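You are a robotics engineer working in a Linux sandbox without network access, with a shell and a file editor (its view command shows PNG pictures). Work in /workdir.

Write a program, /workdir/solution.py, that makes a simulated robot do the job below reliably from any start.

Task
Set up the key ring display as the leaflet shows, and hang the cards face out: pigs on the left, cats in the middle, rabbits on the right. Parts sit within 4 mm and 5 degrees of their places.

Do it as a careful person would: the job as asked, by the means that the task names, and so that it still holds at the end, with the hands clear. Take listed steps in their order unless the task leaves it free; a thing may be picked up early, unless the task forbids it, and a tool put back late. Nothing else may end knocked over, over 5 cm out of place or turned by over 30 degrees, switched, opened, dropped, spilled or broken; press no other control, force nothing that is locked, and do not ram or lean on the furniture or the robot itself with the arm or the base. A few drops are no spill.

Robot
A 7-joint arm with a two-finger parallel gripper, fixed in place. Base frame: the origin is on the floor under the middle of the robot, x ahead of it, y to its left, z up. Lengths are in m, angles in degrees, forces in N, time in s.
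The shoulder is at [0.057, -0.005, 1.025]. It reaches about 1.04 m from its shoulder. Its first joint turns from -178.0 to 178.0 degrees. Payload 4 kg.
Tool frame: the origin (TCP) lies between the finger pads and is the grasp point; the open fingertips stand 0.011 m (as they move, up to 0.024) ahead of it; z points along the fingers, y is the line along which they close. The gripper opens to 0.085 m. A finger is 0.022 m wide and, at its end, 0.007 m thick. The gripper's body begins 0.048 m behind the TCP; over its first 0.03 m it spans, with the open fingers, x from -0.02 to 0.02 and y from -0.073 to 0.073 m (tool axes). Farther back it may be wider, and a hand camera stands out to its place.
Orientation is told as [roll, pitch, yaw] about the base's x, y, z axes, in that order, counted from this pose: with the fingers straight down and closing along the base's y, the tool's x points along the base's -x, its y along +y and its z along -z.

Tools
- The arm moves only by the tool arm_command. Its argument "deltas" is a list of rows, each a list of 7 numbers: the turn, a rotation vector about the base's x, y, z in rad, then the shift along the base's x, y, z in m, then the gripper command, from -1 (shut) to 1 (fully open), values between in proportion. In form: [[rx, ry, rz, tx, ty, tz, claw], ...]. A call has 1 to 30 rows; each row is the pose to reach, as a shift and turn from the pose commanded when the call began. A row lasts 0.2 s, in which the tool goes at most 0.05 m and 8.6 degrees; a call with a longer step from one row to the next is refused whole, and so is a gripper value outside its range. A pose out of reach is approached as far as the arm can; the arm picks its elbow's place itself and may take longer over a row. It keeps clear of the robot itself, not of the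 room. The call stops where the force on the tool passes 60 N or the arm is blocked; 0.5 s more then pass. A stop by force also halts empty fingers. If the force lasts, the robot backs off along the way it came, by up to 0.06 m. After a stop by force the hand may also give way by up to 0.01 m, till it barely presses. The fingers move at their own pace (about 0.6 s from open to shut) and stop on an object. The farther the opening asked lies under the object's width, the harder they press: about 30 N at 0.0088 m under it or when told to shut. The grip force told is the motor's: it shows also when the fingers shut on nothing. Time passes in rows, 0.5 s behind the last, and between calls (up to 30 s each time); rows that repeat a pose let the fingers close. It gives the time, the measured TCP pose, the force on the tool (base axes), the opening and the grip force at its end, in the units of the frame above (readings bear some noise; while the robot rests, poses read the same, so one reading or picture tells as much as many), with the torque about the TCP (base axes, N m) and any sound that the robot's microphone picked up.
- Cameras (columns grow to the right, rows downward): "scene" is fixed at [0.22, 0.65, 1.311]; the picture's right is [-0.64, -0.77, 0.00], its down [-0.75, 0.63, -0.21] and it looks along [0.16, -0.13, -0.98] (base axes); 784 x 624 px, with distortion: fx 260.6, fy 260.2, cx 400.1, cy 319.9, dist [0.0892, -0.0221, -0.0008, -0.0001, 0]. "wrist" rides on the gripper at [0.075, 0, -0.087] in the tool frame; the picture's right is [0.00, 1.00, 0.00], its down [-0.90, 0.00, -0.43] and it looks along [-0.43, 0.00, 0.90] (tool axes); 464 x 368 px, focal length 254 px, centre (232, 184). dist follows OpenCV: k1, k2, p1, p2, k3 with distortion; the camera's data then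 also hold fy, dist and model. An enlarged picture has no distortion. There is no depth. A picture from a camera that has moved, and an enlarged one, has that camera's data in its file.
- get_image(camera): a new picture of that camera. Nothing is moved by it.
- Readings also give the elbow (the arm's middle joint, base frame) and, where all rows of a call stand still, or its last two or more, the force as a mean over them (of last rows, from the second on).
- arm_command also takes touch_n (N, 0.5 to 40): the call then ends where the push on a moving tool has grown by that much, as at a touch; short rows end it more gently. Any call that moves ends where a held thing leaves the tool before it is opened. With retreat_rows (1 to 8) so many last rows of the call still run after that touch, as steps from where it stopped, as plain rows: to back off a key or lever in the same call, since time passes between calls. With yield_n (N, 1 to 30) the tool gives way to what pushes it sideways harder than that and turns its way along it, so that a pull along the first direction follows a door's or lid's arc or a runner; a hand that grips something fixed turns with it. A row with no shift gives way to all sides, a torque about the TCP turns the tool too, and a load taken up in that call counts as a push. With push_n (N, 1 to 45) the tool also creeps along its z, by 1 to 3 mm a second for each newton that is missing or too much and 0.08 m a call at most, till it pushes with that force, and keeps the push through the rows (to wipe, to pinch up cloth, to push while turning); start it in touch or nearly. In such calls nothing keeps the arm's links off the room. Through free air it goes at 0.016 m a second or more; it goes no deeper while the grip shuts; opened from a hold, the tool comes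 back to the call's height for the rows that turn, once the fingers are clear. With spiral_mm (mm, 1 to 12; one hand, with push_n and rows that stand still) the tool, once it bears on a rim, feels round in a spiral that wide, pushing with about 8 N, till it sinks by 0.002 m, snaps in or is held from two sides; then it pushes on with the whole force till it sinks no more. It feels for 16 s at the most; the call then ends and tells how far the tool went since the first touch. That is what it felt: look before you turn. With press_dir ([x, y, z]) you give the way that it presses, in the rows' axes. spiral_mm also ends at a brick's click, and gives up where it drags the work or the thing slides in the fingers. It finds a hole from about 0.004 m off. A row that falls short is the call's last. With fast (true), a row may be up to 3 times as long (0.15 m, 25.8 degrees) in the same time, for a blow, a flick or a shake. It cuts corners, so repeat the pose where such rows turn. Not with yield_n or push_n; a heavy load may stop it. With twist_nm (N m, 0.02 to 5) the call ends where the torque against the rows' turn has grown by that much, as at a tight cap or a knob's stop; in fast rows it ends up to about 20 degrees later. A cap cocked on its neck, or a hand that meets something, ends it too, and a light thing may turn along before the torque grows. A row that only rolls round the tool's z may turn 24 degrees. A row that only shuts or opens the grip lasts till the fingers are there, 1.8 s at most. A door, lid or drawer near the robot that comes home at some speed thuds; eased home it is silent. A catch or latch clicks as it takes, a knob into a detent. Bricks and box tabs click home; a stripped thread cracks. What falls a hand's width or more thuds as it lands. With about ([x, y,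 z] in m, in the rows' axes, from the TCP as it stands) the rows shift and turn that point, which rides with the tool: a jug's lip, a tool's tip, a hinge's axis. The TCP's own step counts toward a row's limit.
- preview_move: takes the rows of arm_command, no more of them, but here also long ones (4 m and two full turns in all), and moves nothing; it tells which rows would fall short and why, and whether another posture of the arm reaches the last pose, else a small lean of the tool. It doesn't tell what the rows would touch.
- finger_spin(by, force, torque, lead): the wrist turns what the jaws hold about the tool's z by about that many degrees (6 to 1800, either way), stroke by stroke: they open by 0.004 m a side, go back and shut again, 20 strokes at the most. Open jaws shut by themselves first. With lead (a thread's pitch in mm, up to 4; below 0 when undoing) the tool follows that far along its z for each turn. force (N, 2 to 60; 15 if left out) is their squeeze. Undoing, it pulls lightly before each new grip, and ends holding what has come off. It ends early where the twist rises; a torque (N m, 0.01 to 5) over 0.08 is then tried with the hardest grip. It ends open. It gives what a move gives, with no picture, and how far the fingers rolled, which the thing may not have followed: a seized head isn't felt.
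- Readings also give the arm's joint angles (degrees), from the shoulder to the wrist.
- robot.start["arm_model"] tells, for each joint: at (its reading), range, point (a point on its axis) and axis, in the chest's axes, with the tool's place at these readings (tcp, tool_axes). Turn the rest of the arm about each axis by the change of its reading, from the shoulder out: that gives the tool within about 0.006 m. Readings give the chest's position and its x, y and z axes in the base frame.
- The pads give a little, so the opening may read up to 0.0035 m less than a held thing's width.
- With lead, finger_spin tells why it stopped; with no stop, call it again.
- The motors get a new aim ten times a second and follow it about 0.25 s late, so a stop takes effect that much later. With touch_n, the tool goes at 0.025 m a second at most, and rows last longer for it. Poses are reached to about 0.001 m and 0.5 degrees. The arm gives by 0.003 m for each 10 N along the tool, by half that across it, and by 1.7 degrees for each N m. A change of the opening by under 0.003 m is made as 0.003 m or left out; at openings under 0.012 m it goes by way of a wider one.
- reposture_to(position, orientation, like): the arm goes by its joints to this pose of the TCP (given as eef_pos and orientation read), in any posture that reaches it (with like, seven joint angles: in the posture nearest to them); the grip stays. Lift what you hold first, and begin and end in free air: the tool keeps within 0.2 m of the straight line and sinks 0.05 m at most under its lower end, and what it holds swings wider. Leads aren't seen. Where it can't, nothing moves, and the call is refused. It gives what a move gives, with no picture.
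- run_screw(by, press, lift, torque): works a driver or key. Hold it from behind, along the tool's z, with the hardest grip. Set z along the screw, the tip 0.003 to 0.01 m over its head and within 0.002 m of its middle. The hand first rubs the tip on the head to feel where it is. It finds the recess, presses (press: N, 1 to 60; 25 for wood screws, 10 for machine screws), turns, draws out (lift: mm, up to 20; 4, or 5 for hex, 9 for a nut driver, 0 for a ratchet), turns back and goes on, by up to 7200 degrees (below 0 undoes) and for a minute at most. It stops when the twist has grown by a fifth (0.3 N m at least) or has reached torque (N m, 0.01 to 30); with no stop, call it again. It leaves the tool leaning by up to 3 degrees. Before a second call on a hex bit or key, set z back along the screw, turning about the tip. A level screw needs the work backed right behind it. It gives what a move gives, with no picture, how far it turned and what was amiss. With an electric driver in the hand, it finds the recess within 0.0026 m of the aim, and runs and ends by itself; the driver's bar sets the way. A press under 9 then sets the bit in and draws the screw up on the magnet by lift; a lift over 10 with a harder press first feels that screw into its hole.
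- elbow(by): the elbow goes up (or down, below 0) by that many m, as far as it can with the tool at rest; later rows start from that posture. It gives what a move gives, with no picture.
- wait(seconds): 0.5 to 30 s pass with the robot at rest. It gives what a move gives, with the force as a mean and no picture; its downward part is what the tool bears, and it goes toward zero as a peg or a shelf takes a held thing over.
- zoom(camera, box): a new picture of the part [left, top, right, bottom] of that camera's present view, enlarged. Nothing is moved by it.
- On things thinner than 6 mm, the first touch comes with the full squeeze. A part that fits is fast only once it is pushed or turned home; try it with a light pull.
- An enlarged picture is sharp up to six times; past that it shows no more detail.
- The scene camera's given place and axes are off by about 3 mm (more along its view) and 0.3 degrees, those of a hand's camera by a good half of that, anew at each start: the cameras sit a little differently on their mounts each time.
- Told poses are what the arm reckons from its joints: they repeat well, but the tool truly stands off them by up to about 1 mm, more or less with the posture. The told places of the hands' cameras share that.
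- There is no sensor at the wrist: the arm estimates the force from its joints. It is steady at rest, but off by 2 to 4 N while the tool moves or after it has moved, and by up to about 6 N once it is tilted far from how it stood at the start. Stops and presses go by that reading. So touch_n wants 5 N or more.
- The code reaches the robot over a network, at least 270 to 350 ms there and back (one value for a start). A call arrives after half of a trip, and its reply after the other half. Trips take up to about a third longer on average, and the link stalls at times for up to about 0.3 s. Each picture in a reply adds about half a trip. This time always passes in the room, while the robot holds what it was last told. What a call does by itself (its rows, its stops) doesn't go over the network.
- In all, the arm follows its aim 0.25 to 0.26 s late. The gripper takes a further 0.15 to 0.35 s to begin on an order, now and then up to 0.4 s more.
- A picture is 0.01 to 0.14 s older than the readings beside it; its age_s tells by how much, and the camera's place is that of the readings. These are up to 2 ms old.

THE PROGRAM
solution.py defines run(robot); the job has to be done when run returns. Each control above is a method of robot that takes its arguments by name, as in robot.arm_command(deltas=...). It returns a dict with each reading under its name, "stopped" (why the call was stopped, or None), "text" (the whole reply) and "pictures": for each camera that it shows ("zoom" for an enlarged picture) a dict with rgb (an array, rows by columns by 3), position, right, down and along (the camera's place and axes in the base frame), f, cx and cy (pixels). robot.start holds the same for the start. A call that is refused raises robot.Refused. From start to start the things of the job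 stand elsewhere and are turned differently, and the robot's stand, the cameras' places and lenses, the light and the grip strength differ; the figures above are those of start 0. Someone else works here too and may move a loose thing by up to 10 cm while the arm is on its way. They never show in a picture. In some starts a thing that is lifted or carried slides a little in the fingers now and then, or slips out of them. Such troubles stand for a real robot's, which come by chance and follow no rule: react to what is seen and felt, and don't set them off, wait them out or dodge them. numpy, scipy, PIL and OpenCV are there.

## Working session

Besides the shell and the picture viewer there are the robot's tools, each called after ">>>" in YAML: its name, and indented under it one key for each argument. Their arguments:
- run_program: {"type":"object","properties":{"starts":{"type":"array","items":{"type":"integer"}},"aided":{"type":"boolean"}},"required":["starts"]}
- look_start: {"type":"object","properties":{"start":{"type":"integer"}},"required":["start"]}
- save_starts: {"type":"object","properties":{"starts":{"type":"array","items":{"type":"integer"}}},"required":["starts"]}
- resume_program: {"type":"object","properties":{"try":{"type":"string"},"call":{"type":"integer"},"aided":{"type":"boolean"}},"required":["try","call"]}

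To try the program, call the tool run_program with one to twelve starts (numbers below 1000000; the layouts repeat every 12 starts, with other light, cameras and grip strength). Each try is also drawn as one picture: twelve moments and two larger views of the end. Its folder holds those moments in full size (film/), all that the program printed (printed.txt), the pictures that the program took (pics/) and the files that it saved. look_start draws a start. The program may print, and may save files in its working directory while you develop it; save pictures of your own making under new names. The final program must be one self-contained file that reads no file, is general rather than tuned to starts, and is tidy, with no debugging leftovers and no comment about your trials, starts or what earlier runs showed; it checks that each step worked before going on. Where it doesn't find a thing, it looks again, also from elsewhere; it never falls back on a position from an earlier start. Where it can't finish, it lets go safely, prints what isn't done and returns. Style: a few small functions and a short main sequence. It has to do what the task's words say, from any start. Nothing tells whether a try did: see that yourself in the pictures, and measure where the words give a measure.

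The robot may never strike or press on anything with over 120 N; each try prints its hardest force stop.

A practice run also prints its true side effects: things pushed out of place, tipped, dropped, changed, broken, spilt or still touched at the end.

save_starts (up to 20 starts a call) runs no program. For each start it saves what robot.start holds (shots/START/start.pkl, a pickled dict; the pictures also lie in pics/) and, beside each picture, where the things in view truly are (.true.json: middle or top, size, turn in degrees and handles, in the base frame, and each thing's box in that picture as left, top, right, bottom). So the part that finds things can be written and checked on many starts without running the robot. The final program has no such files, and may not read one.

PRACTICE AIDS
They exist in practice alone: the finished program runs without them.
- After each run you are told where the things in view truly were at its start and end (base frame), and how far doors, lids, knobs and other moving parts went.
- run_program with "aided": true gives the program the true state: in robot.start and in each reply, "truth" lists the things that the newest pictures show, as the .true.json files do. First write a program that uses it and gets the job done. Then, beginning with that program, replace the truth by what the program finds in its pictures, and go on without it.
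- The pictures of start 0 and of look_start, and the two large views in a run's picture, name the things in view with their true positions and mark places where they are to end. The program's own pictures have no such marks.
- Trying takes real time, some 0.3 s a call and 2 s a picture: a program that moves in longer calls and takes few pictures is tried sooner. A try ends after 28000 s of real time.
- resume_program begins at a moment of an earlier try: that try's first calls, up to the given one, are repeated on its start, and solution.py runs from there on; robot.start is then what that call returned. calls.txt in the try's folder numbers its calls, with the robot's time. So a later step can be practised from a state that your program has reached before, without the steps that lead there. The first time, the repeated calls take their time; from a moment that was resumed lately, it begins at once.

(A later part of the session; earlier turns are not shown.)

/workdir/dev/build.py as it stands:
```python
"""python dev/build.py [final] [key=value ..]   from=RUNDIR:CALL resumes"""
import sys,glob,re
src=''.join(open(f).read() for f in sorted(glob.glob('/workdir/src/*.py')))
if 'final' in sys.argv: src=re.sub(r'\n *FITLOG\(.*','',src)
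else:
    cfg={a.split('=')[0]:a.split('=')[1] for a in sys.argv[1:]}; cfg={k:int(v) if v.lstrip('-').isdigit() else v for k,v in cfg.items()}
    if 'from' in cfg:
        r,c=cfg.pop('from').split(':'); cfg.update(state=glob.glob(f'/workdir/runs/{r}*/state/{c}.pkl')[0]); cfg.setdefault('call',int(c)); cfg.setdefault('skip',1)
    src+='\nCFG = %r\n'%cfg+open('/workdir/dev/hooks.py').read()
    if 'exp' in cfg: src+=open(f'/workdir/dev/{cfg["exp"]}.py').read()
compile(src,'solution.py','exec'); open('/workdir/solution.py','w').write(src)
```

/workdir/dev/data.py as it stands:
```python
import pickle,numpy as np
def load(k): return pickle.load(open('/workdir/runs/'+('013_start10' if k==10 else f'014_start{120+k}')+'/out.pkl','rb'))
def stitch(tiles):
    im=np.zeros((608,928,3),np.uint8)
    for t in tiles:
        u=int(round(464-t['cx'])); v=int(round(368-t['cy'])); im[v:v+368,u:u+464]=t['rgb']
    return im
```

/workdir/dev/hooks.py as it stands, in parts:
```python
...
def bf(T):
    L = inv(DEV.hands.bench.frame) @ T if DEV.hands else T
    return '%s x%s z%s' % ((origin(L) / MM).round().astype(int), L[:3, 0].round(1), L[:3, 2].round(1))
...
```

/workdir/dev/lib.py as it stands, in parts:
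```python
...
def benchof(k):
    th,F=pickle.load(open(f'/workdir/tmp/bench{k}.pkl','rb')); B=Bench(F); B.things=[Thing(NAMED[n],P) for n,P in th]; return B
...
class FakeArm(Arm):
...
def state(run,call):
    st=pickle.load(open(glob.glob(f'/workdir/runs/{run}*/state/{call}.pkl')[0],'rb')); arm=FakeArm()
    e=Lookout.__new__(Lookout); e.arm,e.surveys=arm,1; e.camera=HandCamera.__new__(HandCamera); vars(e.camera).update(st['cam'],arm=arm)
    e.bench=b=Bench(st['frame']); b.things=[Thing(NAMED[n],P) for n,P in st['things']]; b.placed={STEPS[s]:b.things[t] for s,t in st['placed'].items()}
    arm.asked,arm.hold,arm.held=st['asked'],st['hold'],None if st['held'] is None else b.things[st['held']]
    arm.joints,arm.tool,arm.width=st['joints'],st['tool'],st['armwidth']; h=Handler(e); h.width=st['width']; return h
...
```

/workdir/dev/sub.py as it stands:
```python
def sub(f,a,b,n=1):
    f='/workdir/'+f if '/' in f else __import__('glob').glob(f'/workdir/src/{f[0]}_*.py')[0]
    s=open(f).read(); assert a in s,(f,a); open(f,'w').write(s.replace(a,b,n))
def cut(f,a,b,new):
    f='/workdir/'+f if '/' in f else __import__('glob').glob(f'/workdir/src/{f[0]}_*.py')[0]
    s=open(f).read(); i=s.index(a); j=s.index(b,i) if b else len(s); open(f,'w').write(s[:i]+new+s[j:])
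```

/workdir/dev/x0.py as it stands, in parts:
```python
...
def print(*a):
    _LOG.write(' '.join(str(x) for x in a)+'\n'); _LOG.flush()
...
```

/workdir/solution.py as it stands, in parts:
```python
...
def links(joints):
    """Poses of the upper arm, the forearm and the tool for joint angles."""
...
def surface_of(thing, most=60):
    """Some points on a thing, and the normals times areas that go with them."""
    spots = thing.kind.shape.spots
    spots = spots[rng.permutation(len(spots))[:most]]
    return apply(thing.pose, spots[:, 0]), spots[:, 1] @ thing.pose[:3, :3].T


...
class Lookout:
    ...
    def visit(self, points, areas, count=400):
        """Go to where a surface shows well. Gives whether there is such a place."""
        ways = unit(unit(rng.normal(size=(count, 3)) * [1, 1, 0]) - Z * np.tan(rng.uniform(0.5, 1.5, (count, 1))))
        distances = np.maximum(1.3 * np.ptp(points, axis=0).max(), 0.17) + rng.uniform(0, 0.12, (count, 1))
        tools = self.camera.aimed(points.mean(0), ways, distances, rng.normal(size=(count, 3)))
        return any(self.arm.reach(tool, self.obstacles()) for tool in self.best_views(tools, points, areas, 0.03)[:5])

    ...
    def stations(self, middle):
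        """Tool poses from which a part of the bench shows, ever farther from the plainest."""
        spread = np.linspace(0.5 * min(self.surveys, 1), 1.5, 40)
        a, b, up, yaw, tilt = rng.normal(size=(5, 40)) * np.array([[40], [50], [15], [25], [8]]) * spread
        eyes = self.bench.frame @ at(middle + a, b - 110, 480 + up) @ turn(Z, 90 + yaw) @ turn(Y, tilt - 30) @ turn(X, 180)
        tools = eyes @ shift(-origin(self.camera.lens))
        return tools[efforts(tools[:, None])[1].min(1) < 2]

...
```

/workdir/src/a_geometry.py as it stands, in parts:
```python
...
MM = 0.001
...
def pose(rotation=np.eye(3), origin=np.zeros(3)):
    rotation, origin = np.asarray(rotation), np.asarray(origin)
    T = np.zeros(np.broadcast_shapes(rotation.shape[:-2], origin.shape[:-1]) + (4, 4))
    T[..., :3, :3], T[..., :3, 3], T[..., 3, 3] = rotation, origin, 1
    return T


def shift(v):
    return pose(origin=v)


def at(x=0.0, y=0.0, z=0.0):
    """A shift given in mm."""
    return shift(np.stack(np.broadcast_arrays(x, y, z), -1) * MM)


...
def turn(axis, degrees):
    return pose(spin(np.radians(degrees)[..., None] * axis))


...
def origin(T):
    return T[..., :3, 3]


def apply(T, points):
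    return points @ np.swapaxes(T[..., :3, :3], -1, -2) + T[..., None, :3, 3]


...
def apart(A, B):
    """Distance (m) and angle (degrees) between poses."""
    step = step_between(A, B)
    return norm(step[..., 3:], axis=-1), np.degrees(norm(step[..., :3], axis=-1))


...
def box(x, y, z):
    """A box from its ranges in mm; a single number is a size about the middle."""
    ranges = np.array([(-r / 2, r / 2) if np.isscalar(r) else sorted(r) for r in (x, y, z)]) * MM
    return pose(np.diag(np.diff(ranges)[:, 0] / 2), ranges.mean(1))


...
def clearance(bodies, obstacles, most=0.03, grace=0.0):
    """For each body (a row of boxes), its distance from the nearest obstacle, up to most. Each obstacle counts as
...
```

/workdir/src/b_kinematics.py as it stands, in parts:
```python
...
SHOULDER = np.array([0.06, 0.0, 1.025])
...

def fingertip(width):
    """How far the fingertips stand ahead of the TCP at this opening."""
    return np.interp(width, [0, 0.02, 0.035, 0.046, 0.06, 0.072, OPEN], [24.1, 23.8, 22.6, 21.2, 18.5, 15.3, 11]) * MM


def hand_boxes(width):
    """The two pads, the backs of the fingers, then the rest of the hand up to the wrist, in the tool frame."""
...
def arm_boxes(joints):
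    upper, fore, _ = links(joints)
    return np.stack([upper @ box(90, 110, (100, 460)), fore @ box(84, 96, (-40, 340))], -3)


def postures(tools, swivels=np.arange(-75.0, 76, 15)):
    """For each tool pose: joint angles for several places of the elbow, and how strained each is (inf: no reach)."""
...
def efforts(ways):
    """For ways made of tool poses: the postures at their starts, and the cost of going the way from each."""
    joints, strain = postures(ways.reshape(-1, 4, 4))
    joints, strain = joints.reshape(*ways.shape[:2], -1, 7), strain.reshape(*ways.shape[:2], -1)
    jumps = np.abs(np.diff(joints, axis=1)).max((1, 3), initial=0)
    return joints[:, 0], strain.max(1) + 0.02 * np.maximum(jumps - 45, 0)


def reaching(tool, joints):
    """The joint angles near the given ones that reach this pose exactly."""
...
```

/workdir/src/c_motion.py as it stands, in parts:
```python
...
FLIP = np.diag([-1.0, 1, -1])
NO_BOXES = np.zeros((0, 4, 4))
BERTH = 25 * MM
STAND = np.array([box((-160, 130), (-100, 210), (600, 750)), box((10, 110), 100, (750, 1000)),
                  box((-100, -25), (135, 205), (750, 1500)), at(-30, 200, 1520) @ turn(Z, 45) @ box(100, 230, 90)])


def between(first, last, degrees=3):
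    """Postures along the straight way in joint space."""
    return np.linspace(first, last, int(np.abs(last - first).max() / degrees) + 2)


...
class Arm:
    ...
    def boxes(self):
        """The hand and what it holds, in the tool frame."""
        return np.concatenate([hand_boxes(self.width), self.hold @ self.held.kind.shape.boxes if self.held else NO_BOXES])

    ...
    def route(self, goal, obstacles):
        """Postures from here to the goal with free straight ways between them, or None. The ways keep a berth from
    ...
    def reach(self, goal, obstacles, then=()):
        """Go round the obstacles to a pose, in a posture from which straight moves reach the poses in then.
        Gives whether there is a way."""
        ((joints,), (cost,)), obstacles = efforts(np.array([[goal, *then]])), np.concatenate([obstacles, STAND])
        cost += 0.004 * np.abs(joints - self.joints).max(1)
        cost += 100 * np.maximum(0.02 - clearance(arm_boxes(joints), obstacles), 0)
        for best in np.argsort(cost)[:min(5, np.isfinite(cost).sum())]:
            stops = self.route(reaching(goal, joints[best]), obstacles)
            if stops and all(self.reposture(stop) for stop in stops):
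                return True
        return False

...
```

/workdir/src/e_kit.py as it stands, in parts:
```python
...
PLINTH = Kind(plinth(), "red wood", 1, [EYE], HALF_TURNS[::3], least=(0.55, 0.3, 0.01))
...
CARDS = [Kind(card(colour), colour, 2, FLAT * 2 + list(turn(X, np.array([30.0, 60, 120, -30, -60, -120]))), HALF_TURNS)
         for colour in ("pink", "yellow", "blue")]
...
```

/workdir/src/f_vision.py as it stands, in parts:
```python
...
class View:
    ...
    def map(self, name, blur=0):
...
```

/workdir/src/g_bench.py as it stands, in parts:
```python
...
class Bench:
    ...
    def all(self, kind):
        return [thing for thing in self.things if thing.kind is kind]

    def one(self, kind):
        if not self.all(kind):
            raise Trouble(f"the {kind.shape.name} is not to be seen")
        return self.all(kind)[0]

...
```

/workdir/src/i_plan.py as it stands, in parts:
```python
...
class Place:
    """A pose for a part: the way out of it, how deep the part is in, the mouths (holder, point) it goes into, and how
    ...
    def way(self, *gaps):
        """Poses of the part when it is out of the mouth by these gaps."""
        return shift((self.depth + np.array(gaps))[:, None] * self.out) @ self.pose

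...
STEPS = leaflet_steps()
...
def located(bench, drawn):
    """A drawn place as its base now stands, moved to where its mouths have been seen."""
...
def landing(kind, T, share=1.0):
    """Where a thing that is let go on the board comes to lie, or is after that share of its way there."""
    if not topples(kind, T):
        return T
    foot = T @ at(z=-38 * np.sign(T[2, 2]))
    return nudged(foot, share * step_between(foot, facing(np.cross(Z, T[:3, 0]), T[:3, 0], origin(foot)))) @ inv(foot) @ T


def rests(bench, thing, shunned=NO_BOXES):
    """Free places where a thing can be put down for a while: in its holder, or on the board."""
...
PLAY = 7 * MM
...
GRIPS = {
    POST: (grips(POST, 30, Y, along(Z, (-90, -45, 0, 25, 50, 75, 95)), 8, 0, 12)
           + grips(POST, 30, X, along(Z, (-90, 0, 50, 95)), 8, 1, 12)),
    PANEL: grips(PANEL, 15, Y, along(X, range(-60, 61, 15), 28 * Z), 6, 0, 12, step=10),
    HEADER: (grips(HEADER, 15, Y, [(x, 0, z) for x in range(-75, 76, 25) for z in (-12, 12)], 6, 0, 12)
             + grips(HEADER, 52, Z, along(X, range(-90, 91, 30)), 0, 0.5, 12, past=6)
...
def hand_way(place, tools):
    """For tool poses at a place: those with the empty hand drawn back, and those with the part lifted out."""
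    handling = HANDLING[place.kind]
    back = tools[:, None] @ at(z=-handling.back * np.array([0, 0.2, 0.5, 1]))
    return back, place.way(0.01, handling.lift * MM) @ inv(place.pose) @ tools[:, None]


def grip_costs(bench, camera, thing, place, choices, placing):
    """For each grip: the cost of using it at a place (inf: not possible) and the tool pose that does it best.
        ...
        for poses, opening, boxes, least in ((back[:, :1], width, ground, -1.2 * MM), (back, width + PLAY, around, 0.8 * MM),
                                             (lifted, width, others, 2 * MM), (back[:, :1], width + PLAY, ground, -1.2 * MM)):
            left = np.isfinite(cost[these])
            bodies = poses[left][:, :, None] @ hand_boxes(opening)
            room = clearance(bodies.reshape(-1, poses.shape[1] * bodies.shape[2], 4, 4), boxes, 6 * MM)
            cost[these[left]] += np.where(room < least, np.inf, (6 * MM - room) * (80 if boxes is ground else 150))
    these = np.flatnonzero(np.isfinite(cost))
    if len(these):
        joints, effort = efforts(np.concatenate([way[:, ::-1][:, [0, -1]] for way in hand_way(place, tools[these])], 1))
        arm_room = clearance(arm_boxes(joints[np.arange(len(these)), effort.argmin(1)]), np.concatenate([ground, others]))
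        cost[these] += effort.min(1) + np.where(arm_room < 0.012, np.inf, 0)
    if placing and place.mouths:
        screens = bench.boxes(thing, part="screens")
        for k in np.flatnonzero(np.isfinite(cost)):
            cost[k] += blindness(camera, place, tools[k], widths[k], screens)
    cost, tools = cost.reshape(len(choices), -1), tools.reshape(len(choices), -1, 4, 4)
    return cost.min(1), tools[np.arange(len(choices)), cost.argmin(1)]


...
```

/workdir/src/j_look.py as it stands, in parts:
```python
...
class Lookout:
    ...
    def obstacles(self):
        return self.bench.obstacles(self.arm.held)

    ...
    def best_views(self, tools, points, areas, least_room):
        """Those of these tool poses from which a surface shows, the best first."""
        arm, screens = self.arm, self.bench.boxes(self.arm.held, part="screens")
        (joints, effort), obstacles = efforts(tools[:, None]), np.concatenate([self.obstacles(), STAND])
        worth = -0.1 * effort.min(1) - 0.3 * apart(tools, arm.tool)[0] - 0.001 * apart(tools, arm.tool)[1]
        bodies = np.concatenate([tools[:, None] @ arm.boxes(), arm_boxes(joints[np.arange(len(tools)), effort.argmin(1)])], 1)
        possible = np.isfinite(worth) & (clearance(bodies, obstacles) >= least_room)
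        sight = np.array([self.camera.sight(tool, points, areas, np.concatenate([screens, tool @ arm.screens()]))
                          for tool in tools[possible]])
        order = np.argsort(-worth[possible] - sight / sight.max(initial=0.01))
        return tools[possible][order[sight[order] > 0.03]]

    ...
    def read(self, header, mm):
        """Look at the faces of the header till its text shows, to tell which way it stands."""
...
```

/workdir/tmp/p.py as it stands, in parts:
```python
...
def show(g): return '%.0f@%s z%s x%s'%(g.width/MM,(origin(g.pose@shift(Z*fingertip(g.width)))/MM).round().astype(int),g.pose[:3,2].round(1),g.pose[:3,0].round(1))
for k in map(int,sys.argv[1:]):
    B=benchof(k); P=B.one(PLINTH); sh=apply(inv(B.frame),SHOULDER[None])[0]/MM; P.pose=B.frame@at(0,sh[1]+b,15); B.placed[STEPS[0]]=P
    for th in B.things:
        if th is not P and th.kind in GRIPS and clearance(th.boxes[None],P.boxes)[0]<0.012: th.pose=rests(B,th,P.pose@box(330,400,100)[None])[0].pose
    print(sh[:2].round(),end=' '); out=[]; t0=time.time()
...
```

```bash
cd /workdir; export OMP_NUM_THREADS=1 OPENBLAS_NUM_THREADS=1; cat > tmp/p2.py <<'E'
exec(open('tmp/p.py').read().split('for k in map')[0])
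for k in map(int,sys.argv[1:]):
    B=benchof(k); P=B.one(PLINTH); sh=apply(inv(B.frame),SHOULDER[None])[0]/MM; P.pose=B.frame@at(0,sh[1]+b,15); B.placed[STEPS[0]]=P
    for st in STEPS[1:]:
        goal=located(B,st); G=GRIPS[st.kind]; th=[q for q in B.all(st.kind) if q not in B.placed.values()][0]
        if st.kind in CARDS:
            c,_=grip_costs(B,cam,th,goal,G,True)
            print(STEPS.index(st),np.isfinite(c).sum(),' | '.join('%s %.1f'%(show(G[j]),c[j]) for j in np.argsort(c)[:5] if np.isfinite(c[j])))
            if STEPS.index(st)>16:
                for R in rests(B,th):
                    L=Place(th.kind,landing(th.kind,R.pose)); cl=grip_costs(B,cam,th,L,G,False)[0]; ca=grip_costs(B,cam,th,R,G,True)[0]
                    if np.isfinite(cl+c).any(): print('    ',bf(B,R.pose),np.isfinite(ca).sum(),(cl+c).min().round(1))
        th.pose=goal.rest; B.placed[st]=th
E
python tmp/p2.py 4 2>&1 | cut -c1-420
```

```text
load 0.740088939666748 {'post': 276, 'panel': 162, 'header': 588, 'finial': 48, 'peg': 66, 'pink card': 752, 'yellow card': 752, 'blue card': 752}
11 60 46@[ 0 -3  6] z[ 0.   0.7 -0.7] x[0.  0.7 0.7] 0.5 | 46@[ 0  0 22] z[ 0.   0.7 -0.7] x[0.  0.7 0.7] 0.6 | 46@[ 0 -3 20] z[ 0.   0.7 -0.7] x[0.  0.7 0.7] 0.6 | 46@[ 0  0 10] z[ 0.   0.7 -0.7] x[0.  0.7 0.7] 0.6 | 46@[ 0 -1 -8] z[ 0.   0.9 -0.5] x[0.  0.5 0.9] 0.7
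12 15 46@[ 0 -6 -8] z[ 0.   0.7 -0.7] x[0.  0.7 0.7] 1.2 | 46@[  0  -6 -22] z[ 0.   0.7 -0.7] x[0.  0.7 0.7] 1.2 | 46@[ 0 -6  6] z[ 0.   0.7 -0.7] x[0.  0.7 0.7] 1.2 | 46@[  0  -3 -22] z[ 0.   0.7 -0.7] x[0.  0.7 0.7] 1.2 | 46@[ 0 -3  6] z[ 0.   0.7 -0.7] x[0.  0.7 0.7] 1.2
13 6 46@[ 0 -9 20] z[ 0.   0.3 -1. ] x[ 0.  -1.  -0.3] 1.7 | 46@[ 0 -8  6] z[ 0.   0.5 -0.9] x[0.  0.9 0.5] 1.8 | 46@[ 0 -9  6] z[ 0.   0.3 -1. ] x[ 0.  -1.  -0.3] 1.9 | 46@[ 0 -5 20] z[ 0.   0.5 -0.9] x[ 0.  -0.9 -0.5] 2.1 | 46@[ 0 -8  6] z[ 0.   0.5 -0.9] x[ 0.  -0.9 -0.5] 2.2
17 38 46@[ 0  2 22] z[ 0.   0.9 -0.5] x[0.  0.5 0.9] 0.7 | 46@[ 0 -1 -8] z[ 0.   0.9 -0.5] x[0.  0.5 0.9] 0.8 | 46@[ 0 -1  6] z[ 0.   0.9 -0.5] x[0.  0.5 0.9] 0.8 | 46@[  0  -1 -22] z[ 0.   0.9 -0.5] x[0.  0.5 0.9] 0.8 | 46@[ 0 -1 20] z[ 0.   0.9 -0.5] x[0.  0.5 0.9] 0.8
     [-175.  -104.     1.1] x[1. 0. 0.] z[-0.  1.  0.] 56 2.8
     [-175.  -104.     1.1] x[0. 1. 0.] z[-1.  0.  0.] 62 2.5
     [-175.  -104.     1.1] x[-0. -1.  0.] z[ 1. -0.  0.] 62 2.6
     [-200.  -130.    36.5] x[1. 0. 0.] z[-0.    0.31  0.95] 46 2.4
     [-175.  -104.    36.5] x[-0. -1.  0.] z[ 0.31 -0.    0.95] 109 2.6
     [-175.  -104.    36.5] x[0. 1. 0.] z[-0.31  0.   -0.95] 101 2.5
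     [-175.  -104.    36.5] x[-0. -1.  0.] z[ 0.31 -0.   -0.95] 130 2.6
18 4 46@[  0 -10  20] z[ 0. -0. -1.] x[ 0. -1.  0.] 1.5 | 46@[  0 -10   6] z[ 0. -0. -1.] x[ 0. -1.  0.] 1.5 | 46@[  0 -10  20] z[ 0. -0. -1.] x[ 0.  1. -0.] 2.8 | 46@[  0 -10   6] z[ 0. -0. -1.] x[ 0.  1. -0.] 2.9
19 16 46@[ 0 -8  6] z[ 0.   0.5 -0.9] x[0.  0.9 0.5] 1.2 | 46@[ 0 -8 20] z[ 0.   0.5 -0.9] x[0.  0.9 0.5] 1.2 | 46@[ 0 -5  6] z[ 0.   0.5 -0.9] x[0.  0.9 0.5] 1.4 | 46@[ 0 -5 20] z[ 0.   0.5 -0.9] x[0.  0.9 0.5] 1.4 | 46@[  0 -10  20] z[ 0. -0. -1.] x[ 0. -1.  0.] 1.7
     [-175.  -104.     1.1] x[-0. -1.  0.] z[ 1. -0.  0.] 62 3.5
     [-175.  -104.    36.5] x[-0. -1.  0.] z[ 0.31 -0.    0.95] 109 3.5
     [-175.  -104.    36.5] x[-0. -1.  0.] z[ 0.31 -0.   -0.95] 130 3.5
```

```bash
cd /workdir; export OMP_NUM_THREADS=1 OPENBLAS_NUM_THREADS=1; sed -n '/^def hand_boxes/,/^def arm_boxes/p' src/b_kinematics.py; sed -n '/^def clearance/,/^def /p' src/a_geometry.py; cat > tmp/p3.py <<'E'
exec(open('tmp/p.py').read().split('for k in map')[0])
k=4
B=benchof(k); P=B.one(PLINTH); sh=apply(inv(B.frame),SHOULDER[None])[0]/MM; P.pose=B.frame@at(0,sh[1]+b,15); B.placed[STEPS[0]]=P
for st in STEPS[1:]:
    goal=located(B,st); G=GRIPS[st.kind]; th=[q for q in B.all(st.kind) if q not in B.placed.values()][0]
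    if STEPS.index(st) in (12,13,18,19):
        print(STEPS.index(st),bf(B,goal.pose))
        for g in G:
            if g.width>0.04 and g.width<0.05 and abs(origin(g.pose@shift(Z*fingertip(g.width)))[2]-0.006)<1e-4 and 0.4<g.pose[1,2]<0.95 and g.pose[2,2]<0 and g.pose[2,0]>0 and g.flaw>0.2:
                back,lifted=hand_way(goal,(goal.pose@g.pose)[None])
                bodies=(back[0][:,None]@hand_boxes(g.width+PLAY))
                r=[(clearance(bodies.reshape(1,-1,4,4),t.boxes,0.006)[0],t.kind.shape.name,[int(i) for i in np.flatnonzero(clearance(bodies[0][:,None],t.boxes,0.006)<0.0008)]) for t in B.placed.values()]
                print('  ',show(g),[(round(float(a/MM),1),n,i) for a,n,i in r if a<0.002])
    th.pose=goal.rest; B.placed[st]=th
E
python tmp/p3.py 4 2>&1 | cut -c1-220
```

```text
def hand_boxes(width):
    """The two pads, the backs of the fingers, then the rest of the hand up to the wrist, in the tool frame."""
    w, tip = width / 2 / MM, fingertip(width) / MM
    return np.array([box(22, (s * w, s * (w + 7.5)), (tip - 38, tip)) for s in (-1, 1)]
                    + [box(14, (s * w, s * (w + 13.5)), (tip - 38, tip - 7)) for s in (-1, 1)]
                    + [box(28, 2 * w + 34, (tip - 46, tip - 38)), box(39, 2 * w + 70, (tip - 60, tip - 45)),
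                       box(39, 124 + 0.6 * w, (-100, tip - 60)), box(76, 84, (-200, -100)),
                       box((-53, -30), 30, (-122, -84)), box((40, 97), 28, (-125, -83)),
                       box((33, 79), 92, (-170, -134)), box(88, 88, (-355, -200))])


def hand_screens(width):
    """The parts of the hand that hide things from its camera."""
    w, tip = width / 2 / MM, fingertip(width) / MM
    knuckles = [box(39, (s * (0.8 * w + 2), s * (w + 35)), (-60, tip - 38)) for s in (-1, 1)]
    return np.concatenate([hand_boxes(width)[:4], knuckles, [box(39, 124, (-100, -53))]])


def links(joints):
    """Poses of the upper arm, the forearm and the tool for joint angles."""
    q = np.moveaxis(np.asarray(joints, float), -1, 0)
    upper = shift(SHOULDER) @ turn(Z, q[0]) @ turn(Y, q[1]) @ at(y=-11.8)
    fore = upper @ shift(Z * UPPER_ARM) @ turn(Z, -q[2]) @ turn(Y, q[3]) @ at(y=12.8)
    tool = fore @ shift(Z * FOREARM) @ turn(Z, -q[4]) @ turn(Y, q[5]) @ turn(Z, 180 - q[6]) @ shift(Z * HAND)
    return upper, fore, tool


def arm_boxes(joints):
def clearance(bodies, obstacles, most=0.03, grace=0.0):
    """For each body (a row of boxes), its distance from the nearest obstacle, up to most. Each obstacle counts as
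    farther off by its grace."""
    result = np.full(len(bodies), most)
    flat = bodies.reshape(-1, 4, 4)
    reach = np.abs(flat[:, :3, :3]).sum(2)
    for obstacle, extra in zip(obstacles, np.broadcast_to(grace, len(obstacles))):
        distance = np.abs(origin(flat) - origin(obstacle)) - reach - np.abs(obstacle[:3, :3]).sum(1)
        near = np.flatnonzero((distance < most).all(1))
        near = near[result[near // bodies.shape[1]] > -0.01]
        if len(near):
            found = gaps(flat[near], np.broadcast_to(obstacle, (len(near), 4, 4))) + extra
            np.minimum.at(result, near // bodies.shape[1], found)
    return result


def entering(eye, ways, boxes):
load 0.7566752433776855 {'post': 276, 'panel': 162, 'header': 588, 'finial': 48, 'peg': 66, 'pink card': 752, 'yellow card': 752, 'blue card': 752}
12 [-0.  42.6 73.8] x[1. 0. 0.] z[ 0.   -0.05  1.  ]
   46@[ 0 -8  6] z[ 0.   0.5 -0.9] x[0.  0.9 0.5] [(1.7, 'header', [])]
   46@[ 0 -6  6] z[ 0.   0.7 -0.7] x[0.  0.7 0.7] []
   46@[ 0 -4  6] z[ 0.   0.9 -0.5] x[0.  0.5 0.9] []
   46@[ 0 -5  6] z[ 0.   0.5 -0.9] x[0.  0.9 0.5] [(-1.4, 'header', [9]), (2.0, 'pink card', [])]
   46@[ 0 -3  6] z[ 0.   0.7 -0.7] x[0.  0.7 0.7] []
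   46@[ 0 -1  6] z[ 0.   0.9 -0.5] x[0.  0.5 0.9] []
13 [62.  42.6 73.8] x[1. 0. 0.] z[ 0.   -0.05  1.  ]
   46@[ 0 -8  6] z[ 0.   0.5 -0.9] x[0.  0.9 0.5] [(1.7, 'header', [])]
   46@[ 0 -6  6] z[ 0.   0.7 -0.7] x[0.  0.7 0.7] []
   46@[ 0 -4  6] z[ 0.   0.9 -0.5] x[0.  0.5 0.9] []
   46@[ 0 -5  6] z[ 0.   0.5 -0.9] x[0.  0.9 0.5] [(-1.4, 'header', [9]), (2.0, 'yellow card', [])]
   46@[ 0 -3  6] z[ 0.   0.7 -0.7] x[0.  0.7 0.7] []
   46@[ 0 -1  6] z[ 0.   0.9 -0.5] x[0.  0.5 0.9] []
18 [ -0.   42.6 157.8] x[1. 0. 0.] z[ 0.   -0.05  1.  ]
   46@[ 0 -8  6] z[ 0.   0.5 -0.9] x[0.  0.9 0.5] []
   46@[ 0 -6  6] z[ 0.   0.7 -0.7] x[0.  0.7 0.7] []
   46@[ 0 -4  6] z[ 0.   0.9 -0.5] x[0.  0.5 0.9] []
   46@[ 0 -5  6] z[ 0.   0.5 -0.9] x[0.  0.9 0.5] [(2.0, 'pink card', [])]
   46@[ 0 -3  6] z[ 0.   0.7 -0.7] x[0.  0.7 0.7] []
   46@[ 0 -1  6] z[ 0.   0.9 -0.5] x[0.  0.5 0.9] []
19 [ 62.   42.6 157.8] x[1. 0. 0.] z[ 0.   -0.05  1.  ]
   46@[ 0 -8  6] z[ 0.   0.5 -0.9] x[0.  0.9 0.5] []
   46@[ 0 -6  6] z[ 0.   0.7 -0.7] x[0.  0.7 0.7] []
   46@[ 0 -4  6] z[ 0.   0.9 -0.5] x[0.  0.5 0.9] []
   46@[ 0 -5  6] z[ 0.   0.5 -0.9] x[0.  0.9 0.5] [(2.0, 'yellow card', [])]
   46@[ 0 -3  6] z[ 0.   0.7 -0.7] x[0.  0.7 0.7] []
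   46@[ 0 -1  6] z[ 0.   0.9 -0.5] x[0.  0.5 0.9] []
```

```bash
cd /workdir; export OMP_NUM_THREADS=1 OPENBLAS_NUM_THREADS=1; sed -n '/^def arm_boxes/,$p' src/b_kinematics.py | grep -v '^$'; python - <<'E'
s=open('tmp/p3.py').read()
i=s.index("                bodies=")
j=s.index("    th.pose=goal.rest")
s=s[:i]+"""                J,E=efforts(np.concatenate([way[:, ::-1][:, [0, -1]] for way in (back,lifted)], 1)); q=J[0,E[0].argmin()]
                print('  ',show(g),E[0].min().round(1),np.isfinite(E).sum(),q.round(),(clearance(arm_boxes(q[None]),np.concatenate([B.obstacles(),STAND]))/MM).round(),grip_costs(B,cam,th,goal,[g],True)[0],grip_costs(B,cam,th,goal,[g],False)[0])
"""+s[j:]
open('tmp/p3.py','w').write(s.replace('(12,13,18,19)','(18,19)'))
E
python tmp/p3.py 4 2>&1 | cut -c1-220
```

```text
def arm_boxes(joints):
    upper, fore, _ = links(joints)
    return np.stack([upper @ box(90, 110, (100, 460)), fore @ box(84, 96, (-40, 340))], -3)
def postures(tools, swivels=np.arange(-75.0, 76, 15)):
    """For each tool pose: joint angles for several places of the elbow, and how strained each is (inf: no reach)."""
    to_wrist = (origin(tools) - HAND * tools[:, :3, 2] - SHOULDER)[:, None]
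    far = norm(to_wrist, axis=-1, keepdims=True)
    line = to_wrist / far
    foot = (UPPER_ARM ** 2 - FOREARM ** 2 + far ** 2) / (2 * far)
    up, swivel = unit(Z - line * line[..., 2:]), np.radians(swivels)[:, None]
    radius = np.sqrt(np.maximum(UPPER_ARM ** 2 - foot ** 2, 0))
    elbow = unit(foot * line + radius * (np.cos(swivel) * up + np.sin(swivel) * np.cross(line, up)))
    side = np.where((elbow[..., :2] * line[..., :2]).sum(-1) < 0, -1, 1)
    q1, q2 = heading(elbow * side[..., None]), side * np.degrees(np.arccos(elbow[..., 2]))
    upper = (turn(Z, q1) @ turn(Y, q2))[..., :3, :3]
    fore = (unit(to_wrist - UPPER_ARM * elbow)[..., None, :] @ upper)[..., 0, :]
    q3, q4 = -heading(fore), np.degrees(np.arccos(np.clip(fore[..., 2], -1, 1)))
    wrist = np.swapaxes(upper @ (turn(Z, -q3) @ turn(Y, q4))[..., :3, :3], -1, -2) @ tools[:, None, :3, :3]
    q5, q6 = -heading(wrist[..., 2]), np.degrees(np.arccos(np.clip(wrist[..., 2, 2], -1, 1)))
    q = np.stack([q1, q2, q3, q4, q5, q6, heading(wrist[..., 2, :])], -1)
    q = (np.concatenate([q, q * [1, 1, 1, 1, 1, -1, 1] + [0, 0, 0, 0, 180, 0, 180]], 1) + 180) % 360 - 180
    spare = JOINT_LIMITS - np.abs(q)
    strain = np.abs(q) @ [0, 0, 0.006, 0, 0.003, 0, 0.001] + 0.04 * np.maximum(15 - spare, 0).sum(-1)
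    strain += np.maximum(far[..., 0] - 0.70, 0) / 0.02
    return q, np.where((spare > 0).all(-1) & (far[..., 0] < 0.731), strain, np.inf)
def efforts(ways):
    """For ways made of tool poses: the postures at their starts, and the cost of going the way from each."""
    joints, strain = postures(ways.reshape(-1, 4, 4))
    joints, strain = joints.reshape(*ways.shape[:2], -1, 7), strain.reshape(*ways.shape[:2], -1)
    jumps = np.abs(np.diff(joints, axis=1)).max((1, 3), initial=0)
    return joints[:, 0], strain.max(1) + 0.02 * np.maximum(jumps - 45, 0)
def reaching(tool, joints):
    """The joint angles near the given ones that reach this pose exactly."""
    for _ in range(3):
        tools = links(joints + np.eye(8, 7, -1))[2]
        slopes = step_between(tools[0], tools[1:]).T
        joints = joints + np.linalg.lstsq(slopes, step_between(tools[0], tool), rcond=0.01)[0]
    return joints
load 0.8176000118255615 {'post': 276, 'panel': 162, 'header': 588, 'finial': 48, 'peg': 66, 'pink card': 752, 'yellow card': 752, 'blue card': 752}
18 [ -0.   42.6 157.8] x[1. 0. 0.] z[ 0.   -0.05  1.  ]
   46@[ 0 -8  6] z[ 0.   0.5 -0.9] x[0.  0.9 0.5] 0.2 17 [ 70.  15.   0. 115.  35.  23. -54.] [-6.] [inf] [inf]
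   46@[ 0 -6  6] z[ 0.   0.7 -0.7] x[0.  0.7 0.7] 0.5 17 [ 76.  16.   0. 131. -64. -25.  40.] [-11.] [inf] [inf]
   46@[ 0 -4  6] z[ 0.   0.9 -0.5] x[0.  0.5 0.9] inf 0 [ 133.   70.   90.  144. -146.   53.   90.] [-93.] [inf] [inf]
   46@[ 0 -5  6] z[ 0.   0.5 -0.9] x[0.  0.9 0.5] 0.2 17 [ 70.  16.   0. 115.  35.  23. -53.] [-7.] [inf] [inf]
   46@[ 0 -3  6] z[ 0.   0.7 -0.7] x[0.  0.7 0.7] 0.5 17 [ 76.  16.   0. 131. -64. -24.  41.] [-10.] [inf] [inf]
   46@[ 0 -1  6] z[ 0.   0.9 -0.5] x[0.  0.5 0.9] inf 0 [ 132.   70.   90.  144. -145.   53.   90.] [-95.] [inf] [inf]
19 [ 62.   42.6 157.8] x[1. 0. 0.] z[ 0.   -0.05  1.  ]
   46@[ 0 -8  6] z[ 0.   0.5 -0.9] x[0.  0.9 0.5] 0.2 17 [ 60.  13.   0. 119.  26.  18. -37.] [12.] [1.16] [0.78]
   46@[ 0 -6  6] z[ 0.   0.7 -0.7] x[0.  0.7 0.7] 0.6 17 [ 64.  14.   0. 136. -42. -21.  27.] [3.] [inf] [inf]
   46@[ 0 -4  6] z[ 0.   0.9 -0.5] x[0.  0.5 0.9] inf 0 [ 118.   69.   91.  150. -145.   70.  100.] [-65.] [inf] [inf]
   46@[ 0 -5  6] z[ 0.   0.5 -0.9] x[0.  0.9 0.5] 0.2 17 [ 60.  13.   0. 118.  25.  18. -36.] [12.] [1.41] [0.97]
   46@[ 0 -3  6] z[ 0.   0.7 -0.7] x[0.  0.7 0.7] 0.6 17 [ 64.  14.   0. 135. -42. -20.  27.] [3.] [inf] [inf]
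   46@[ 0 -1  6] z[ 0.   0.9 -0.5] x[0.  0.5 0.9] inf 0 [ 118.   69.   91.  149. -145.   70.  100.] [-64.] [inf] [inf]
```

```bash
cd /workdir; export OMP_NUM_THREADS=1 OPENBLAS_NUM_THREADS=1; cat > tmp/e.py <<'E'
exec(open('dev/sub.py').read())
cut('b','def efforts(ways):','def reaching','''def efforts(ways, obstacles=NO_BOXES):
    """For ways made of tool poses: the postures at their starts, and the cost of going the way from each."""
    joints, strain = postures(ways.reshape(-1, 4, 4))
    joints, strain = joints.reshape(*ways.shape[:2], -1, 7), strain.reshape(*ways.shape[:2], -1)
    jumps = np.abs(np.diff(joints, axis=1)).max((1, 3), initial=0)
    joints, cost = joints[:, 0], strain.max(1) + 0.02 * np.maximum(jumps - 45, 0)
    room = clearance(arm_boxes(joints[np.isfinite(cost)]), np.concatenate([obstacles, STAND]), 0.02)
    cost[np.isfinite(cost)] += np.where(room < 0.01, np.inf, 50 * (0.02 - room))
    return joints, cost


''')
sub('c','NO_BOXES = np.zeros((0, 4, 4))\n','')
cut('c','STAND = np.array','\n\ndef between','')
sub('b','\n\ndef fingertip','''NO_BOXES = np.zeros((0, 4, 4))
STAND = np.array([box((-160, 130), (-100, 210), (600, 750)), box((10, 110), 100, (750, 1000)),
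                  box((-100, -25), (135, 205), (750, 1500)), at(-30, 200, 1520) @ turn(Z, 45) @ box(100, 230, 90)])


def fingertip''')
sub('c','''        ((joints,), (cost,)), obstacles = efforts(np.array([[goal, *then]])), np.concatenate([obstacles, STAND])
        cost += 0.004 * np.abs(joints - self.joints).max(1)
        cost += 100 * np.maximum(0.02 - clearance(arm_boxes(joints), obstacles), 0)
''','''        (joints,), (cost,) = efforts(np.array([[goal, *then]]), obstacles)
        cost += 0.004 * np.abs(joints - self.joints).max(1)
''')
sub('c','stops = self.route(reaching(goal, joints[best]), obstacles)','stops = self.route(reaching(goal, joints[best]), np.concatenate([obstacles, STAND]))')
cut('i','        joints, effort = efforts(np.concatenate([way[:, ::-1]','    if placing and place.mouths:','''        ends = np.concatenate([way[:, [-1, 0]] for way in hand_way(place, tools[these])], 1)
        cost[these] += efforts(ends, np.concatenate([ground, others]))[1].min(1)
''')
cut('j','        (joints, effort), obstacles = efforts(tools[:, None])','        sight = np.array','''        worth = -0.1 * efforts(tools[:, None], self.obstacles())[1].min(1) - np.array([0.3, 0.001]) @ apart(tools, arm.tool)
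        room = clearance(tools[:, None] @ arm.boxes(), np.concatenate([self.obstacles(), STAND]))
        possible = np.isfinite(worth) & (room >= least_room)
''')
E
python tmp/e.py; head -12 src/b_kinematics.py; sed -i 's/^    for th in B.things:/    for th in list(B.things):/; s/th.pose=rests(B,th,P.pose@box(330,400,100)\[None\])\[0\].pose/th.pose=(rests(B,th,P.pose@box(330,400,100)[None]) or rests(B,th,P.pose@box(330,200,100)[None]))[0].pose/' tmp/p.py;  python tmp/p.py 0 1 2 3 4 5 & python tmp/p.py 6 7 8 9 10 11; wait
```

```text
# ---------------------------------------------------------------- the arm's shape

SHOULDER = np.array([0.06, 0.0, 1.025])
UPPER_ARM, FOREARM, HAND = 0.4208, 0.3143, 0.3095
JOINT_LIMITS = np.array([172, 122, 100, 142, 170, 114, 168.0])
OPEN = 0.085
NO_BOXES = np.zeros((0, 4, 4))
STAND = np.array([box((-160, 130), (-100, 210), (600, 750)), box((10, 110), 100, (750, 1000)),
                  box((-100, -25), (135, 205), (750, 1500)), at(-30, 200, 1520) @ turn(Z, 45) @ box(100, 230, 90)])


def fingertip(width):
[ 168. -559.] 0 po1.4 po3.6v pa4.1v pa5.5v he1.1 fi1.3 fi0.6 pe0.4 pe0.4 pe0.4 pi1.8 ye1.6 bl1.5 pe0.5 pe0.4 pe0.3 pi6.0v ye6.0v bl7.8v 22
[ 139. -548.] 1 po1.0 po3.6v pa2.3 pa2.6 he8.1v fi1.3 fi0.4 pe0.3 pe0.4 pe0.5 pi6.7v ye1.6 bl6.6v pe0.4 pe0.2 pe0.3 pi7.2v ye3.3 bl5.7v 32
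[ 175. -499.] 2 po1.2 po3.5v pa1.1 pa1.1 he1.2 fi1.4 fi0.5 pe0.4 pe0.4 pe0.4 pi0.7 ye2.4 bl1.7 pe0.5 pe0.4 pe0.2 pi1.0 ye4.2 bl5.5v 18
[ 260. -539.] 3 po3.6 po5.5v pa5.1v pa12.1 he2.6v fi1.9 fi0.5 pe0.3 pe0.4 pe0.3 pi0.8 ye4.8v bl1.2 pe0.4 pe0.5 pe0.5 pi2.4 ye8.8v bl4.9v 29
[ 144. -490.] 4 po1.1 po3.5v pa1.0 pa1.0 he2.3 fi1.3 fi0.4 pe0.5 pe0.4 pe0.4 pi0.9 ye2.5 bl6.5v pe0.4 pe0.2 pe0.3 pi6.7v ye6.0v bl7.0v 28
[ 249. -462.] 5 po1.6 po3.8v pa1.8 pa1.4 he3.5 fi1.7 fi0.4 pe0.4 pe0.4 pe0.4 pi2.6 ye2.4 bl1.8 pe0.4 pe0.5 pe0.5 pi5.1v ye5.0v bl2.4 21
[ 222. -496.] 6 po1.3 po4.1v pa2.3 pa2.0 he0.8 fi1.3 fi0.5 pe0.3 pe0.3 pe0.4 pi1.2 ye2.4 bl4.3 pe0.4 pe0.3 pe0.2 piinf(0,124) ye9.8v bl8.0v 23
[ 243. -508.] 7 po2.2 po4.4v pa4.1v pa3.0 he3.1v fi1.6 fi0.5 pe0.2 pe0.4 pe0.4 pi6.0v ye4.8v bl1.5 pe0.5 pe0.5 pe0.5 pi6.2v ye6.7v bl2.1 33
[ 176. -450.] 8 po1.2 po3.5v pa0.9 pa0.9 he1.2 fi1.5 fi0.4 pe0.4 pe0.3 pe0.4 pi2.5 ye7.9v bl5.9v pe0.4 pe0.3 pe0.2 piinf(0,100) ye6.8v bl8.9v 36
[ 250. -512.] 9 po3.0 po4.4v pa4.4v pa2.8 he2.7v fi2.0 fi0.4 pe0.3 pe0.4 pe0.4 pi1.2 ye1.2 bl1.9 pe0.5 pe0.5 pe0.5 pi4.7v ye2.1 bl2.9 20
[ 117. -523.] 10 po1.1 po3.6v pa1.0 pa1.4 he0.7 fi0.9 fi1.2 pe0.5 pe0.5 pe0.5 pi1.0 ye1.7 bl7.3v pe0.4 pe0.2 pe0.2 pi7.2v ye5.6v bl5.5v 28
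[ 155. -455.] 11 po1.2 po3.7v pa0.9 pa0.9 he1.1 fi1.5 fi2.8 pe0.5 pe0.4 pe0.4 pi1.1 ye2.5 bl2.4 pe0.5 pe0.2 pe0.2 pi3.0 ye7.9v bl3.2 17
```

```bash
cd /workdir; export OMP_NUM_THREADS=1 OPENBLAS_NUM_THREADS=1; cat > tmp/t.py <<'E'
exec(open('dev/lib.py').read())
h=state('052_start4',992); arm=h.arm; b=h.bench
FakeArm.reposture=lambda s,q,splits=3:(setattr(s,'joints',q),setattr(s,'tool',links(q)[2]),True)[2]
FakeArm.go=lambda s,T,pace=0:setattr(s,'tool',T)
for th in b.things[5:9]:
    t=time.time(); print(th.kind.shape.name,h.eyes.visit(*surface_of(th)),round(time.time()-t,2))
print(len(h.eyes.stations(80)))
E
python tmp/t.py; python -m pyflakes src/../solution.py 2>/dev/null | head; python dev/build.py troubles=5 limit=4200
```

```text
post True 0.27
post True 0.2
peg True 0.4
peg True 0.15
35
```

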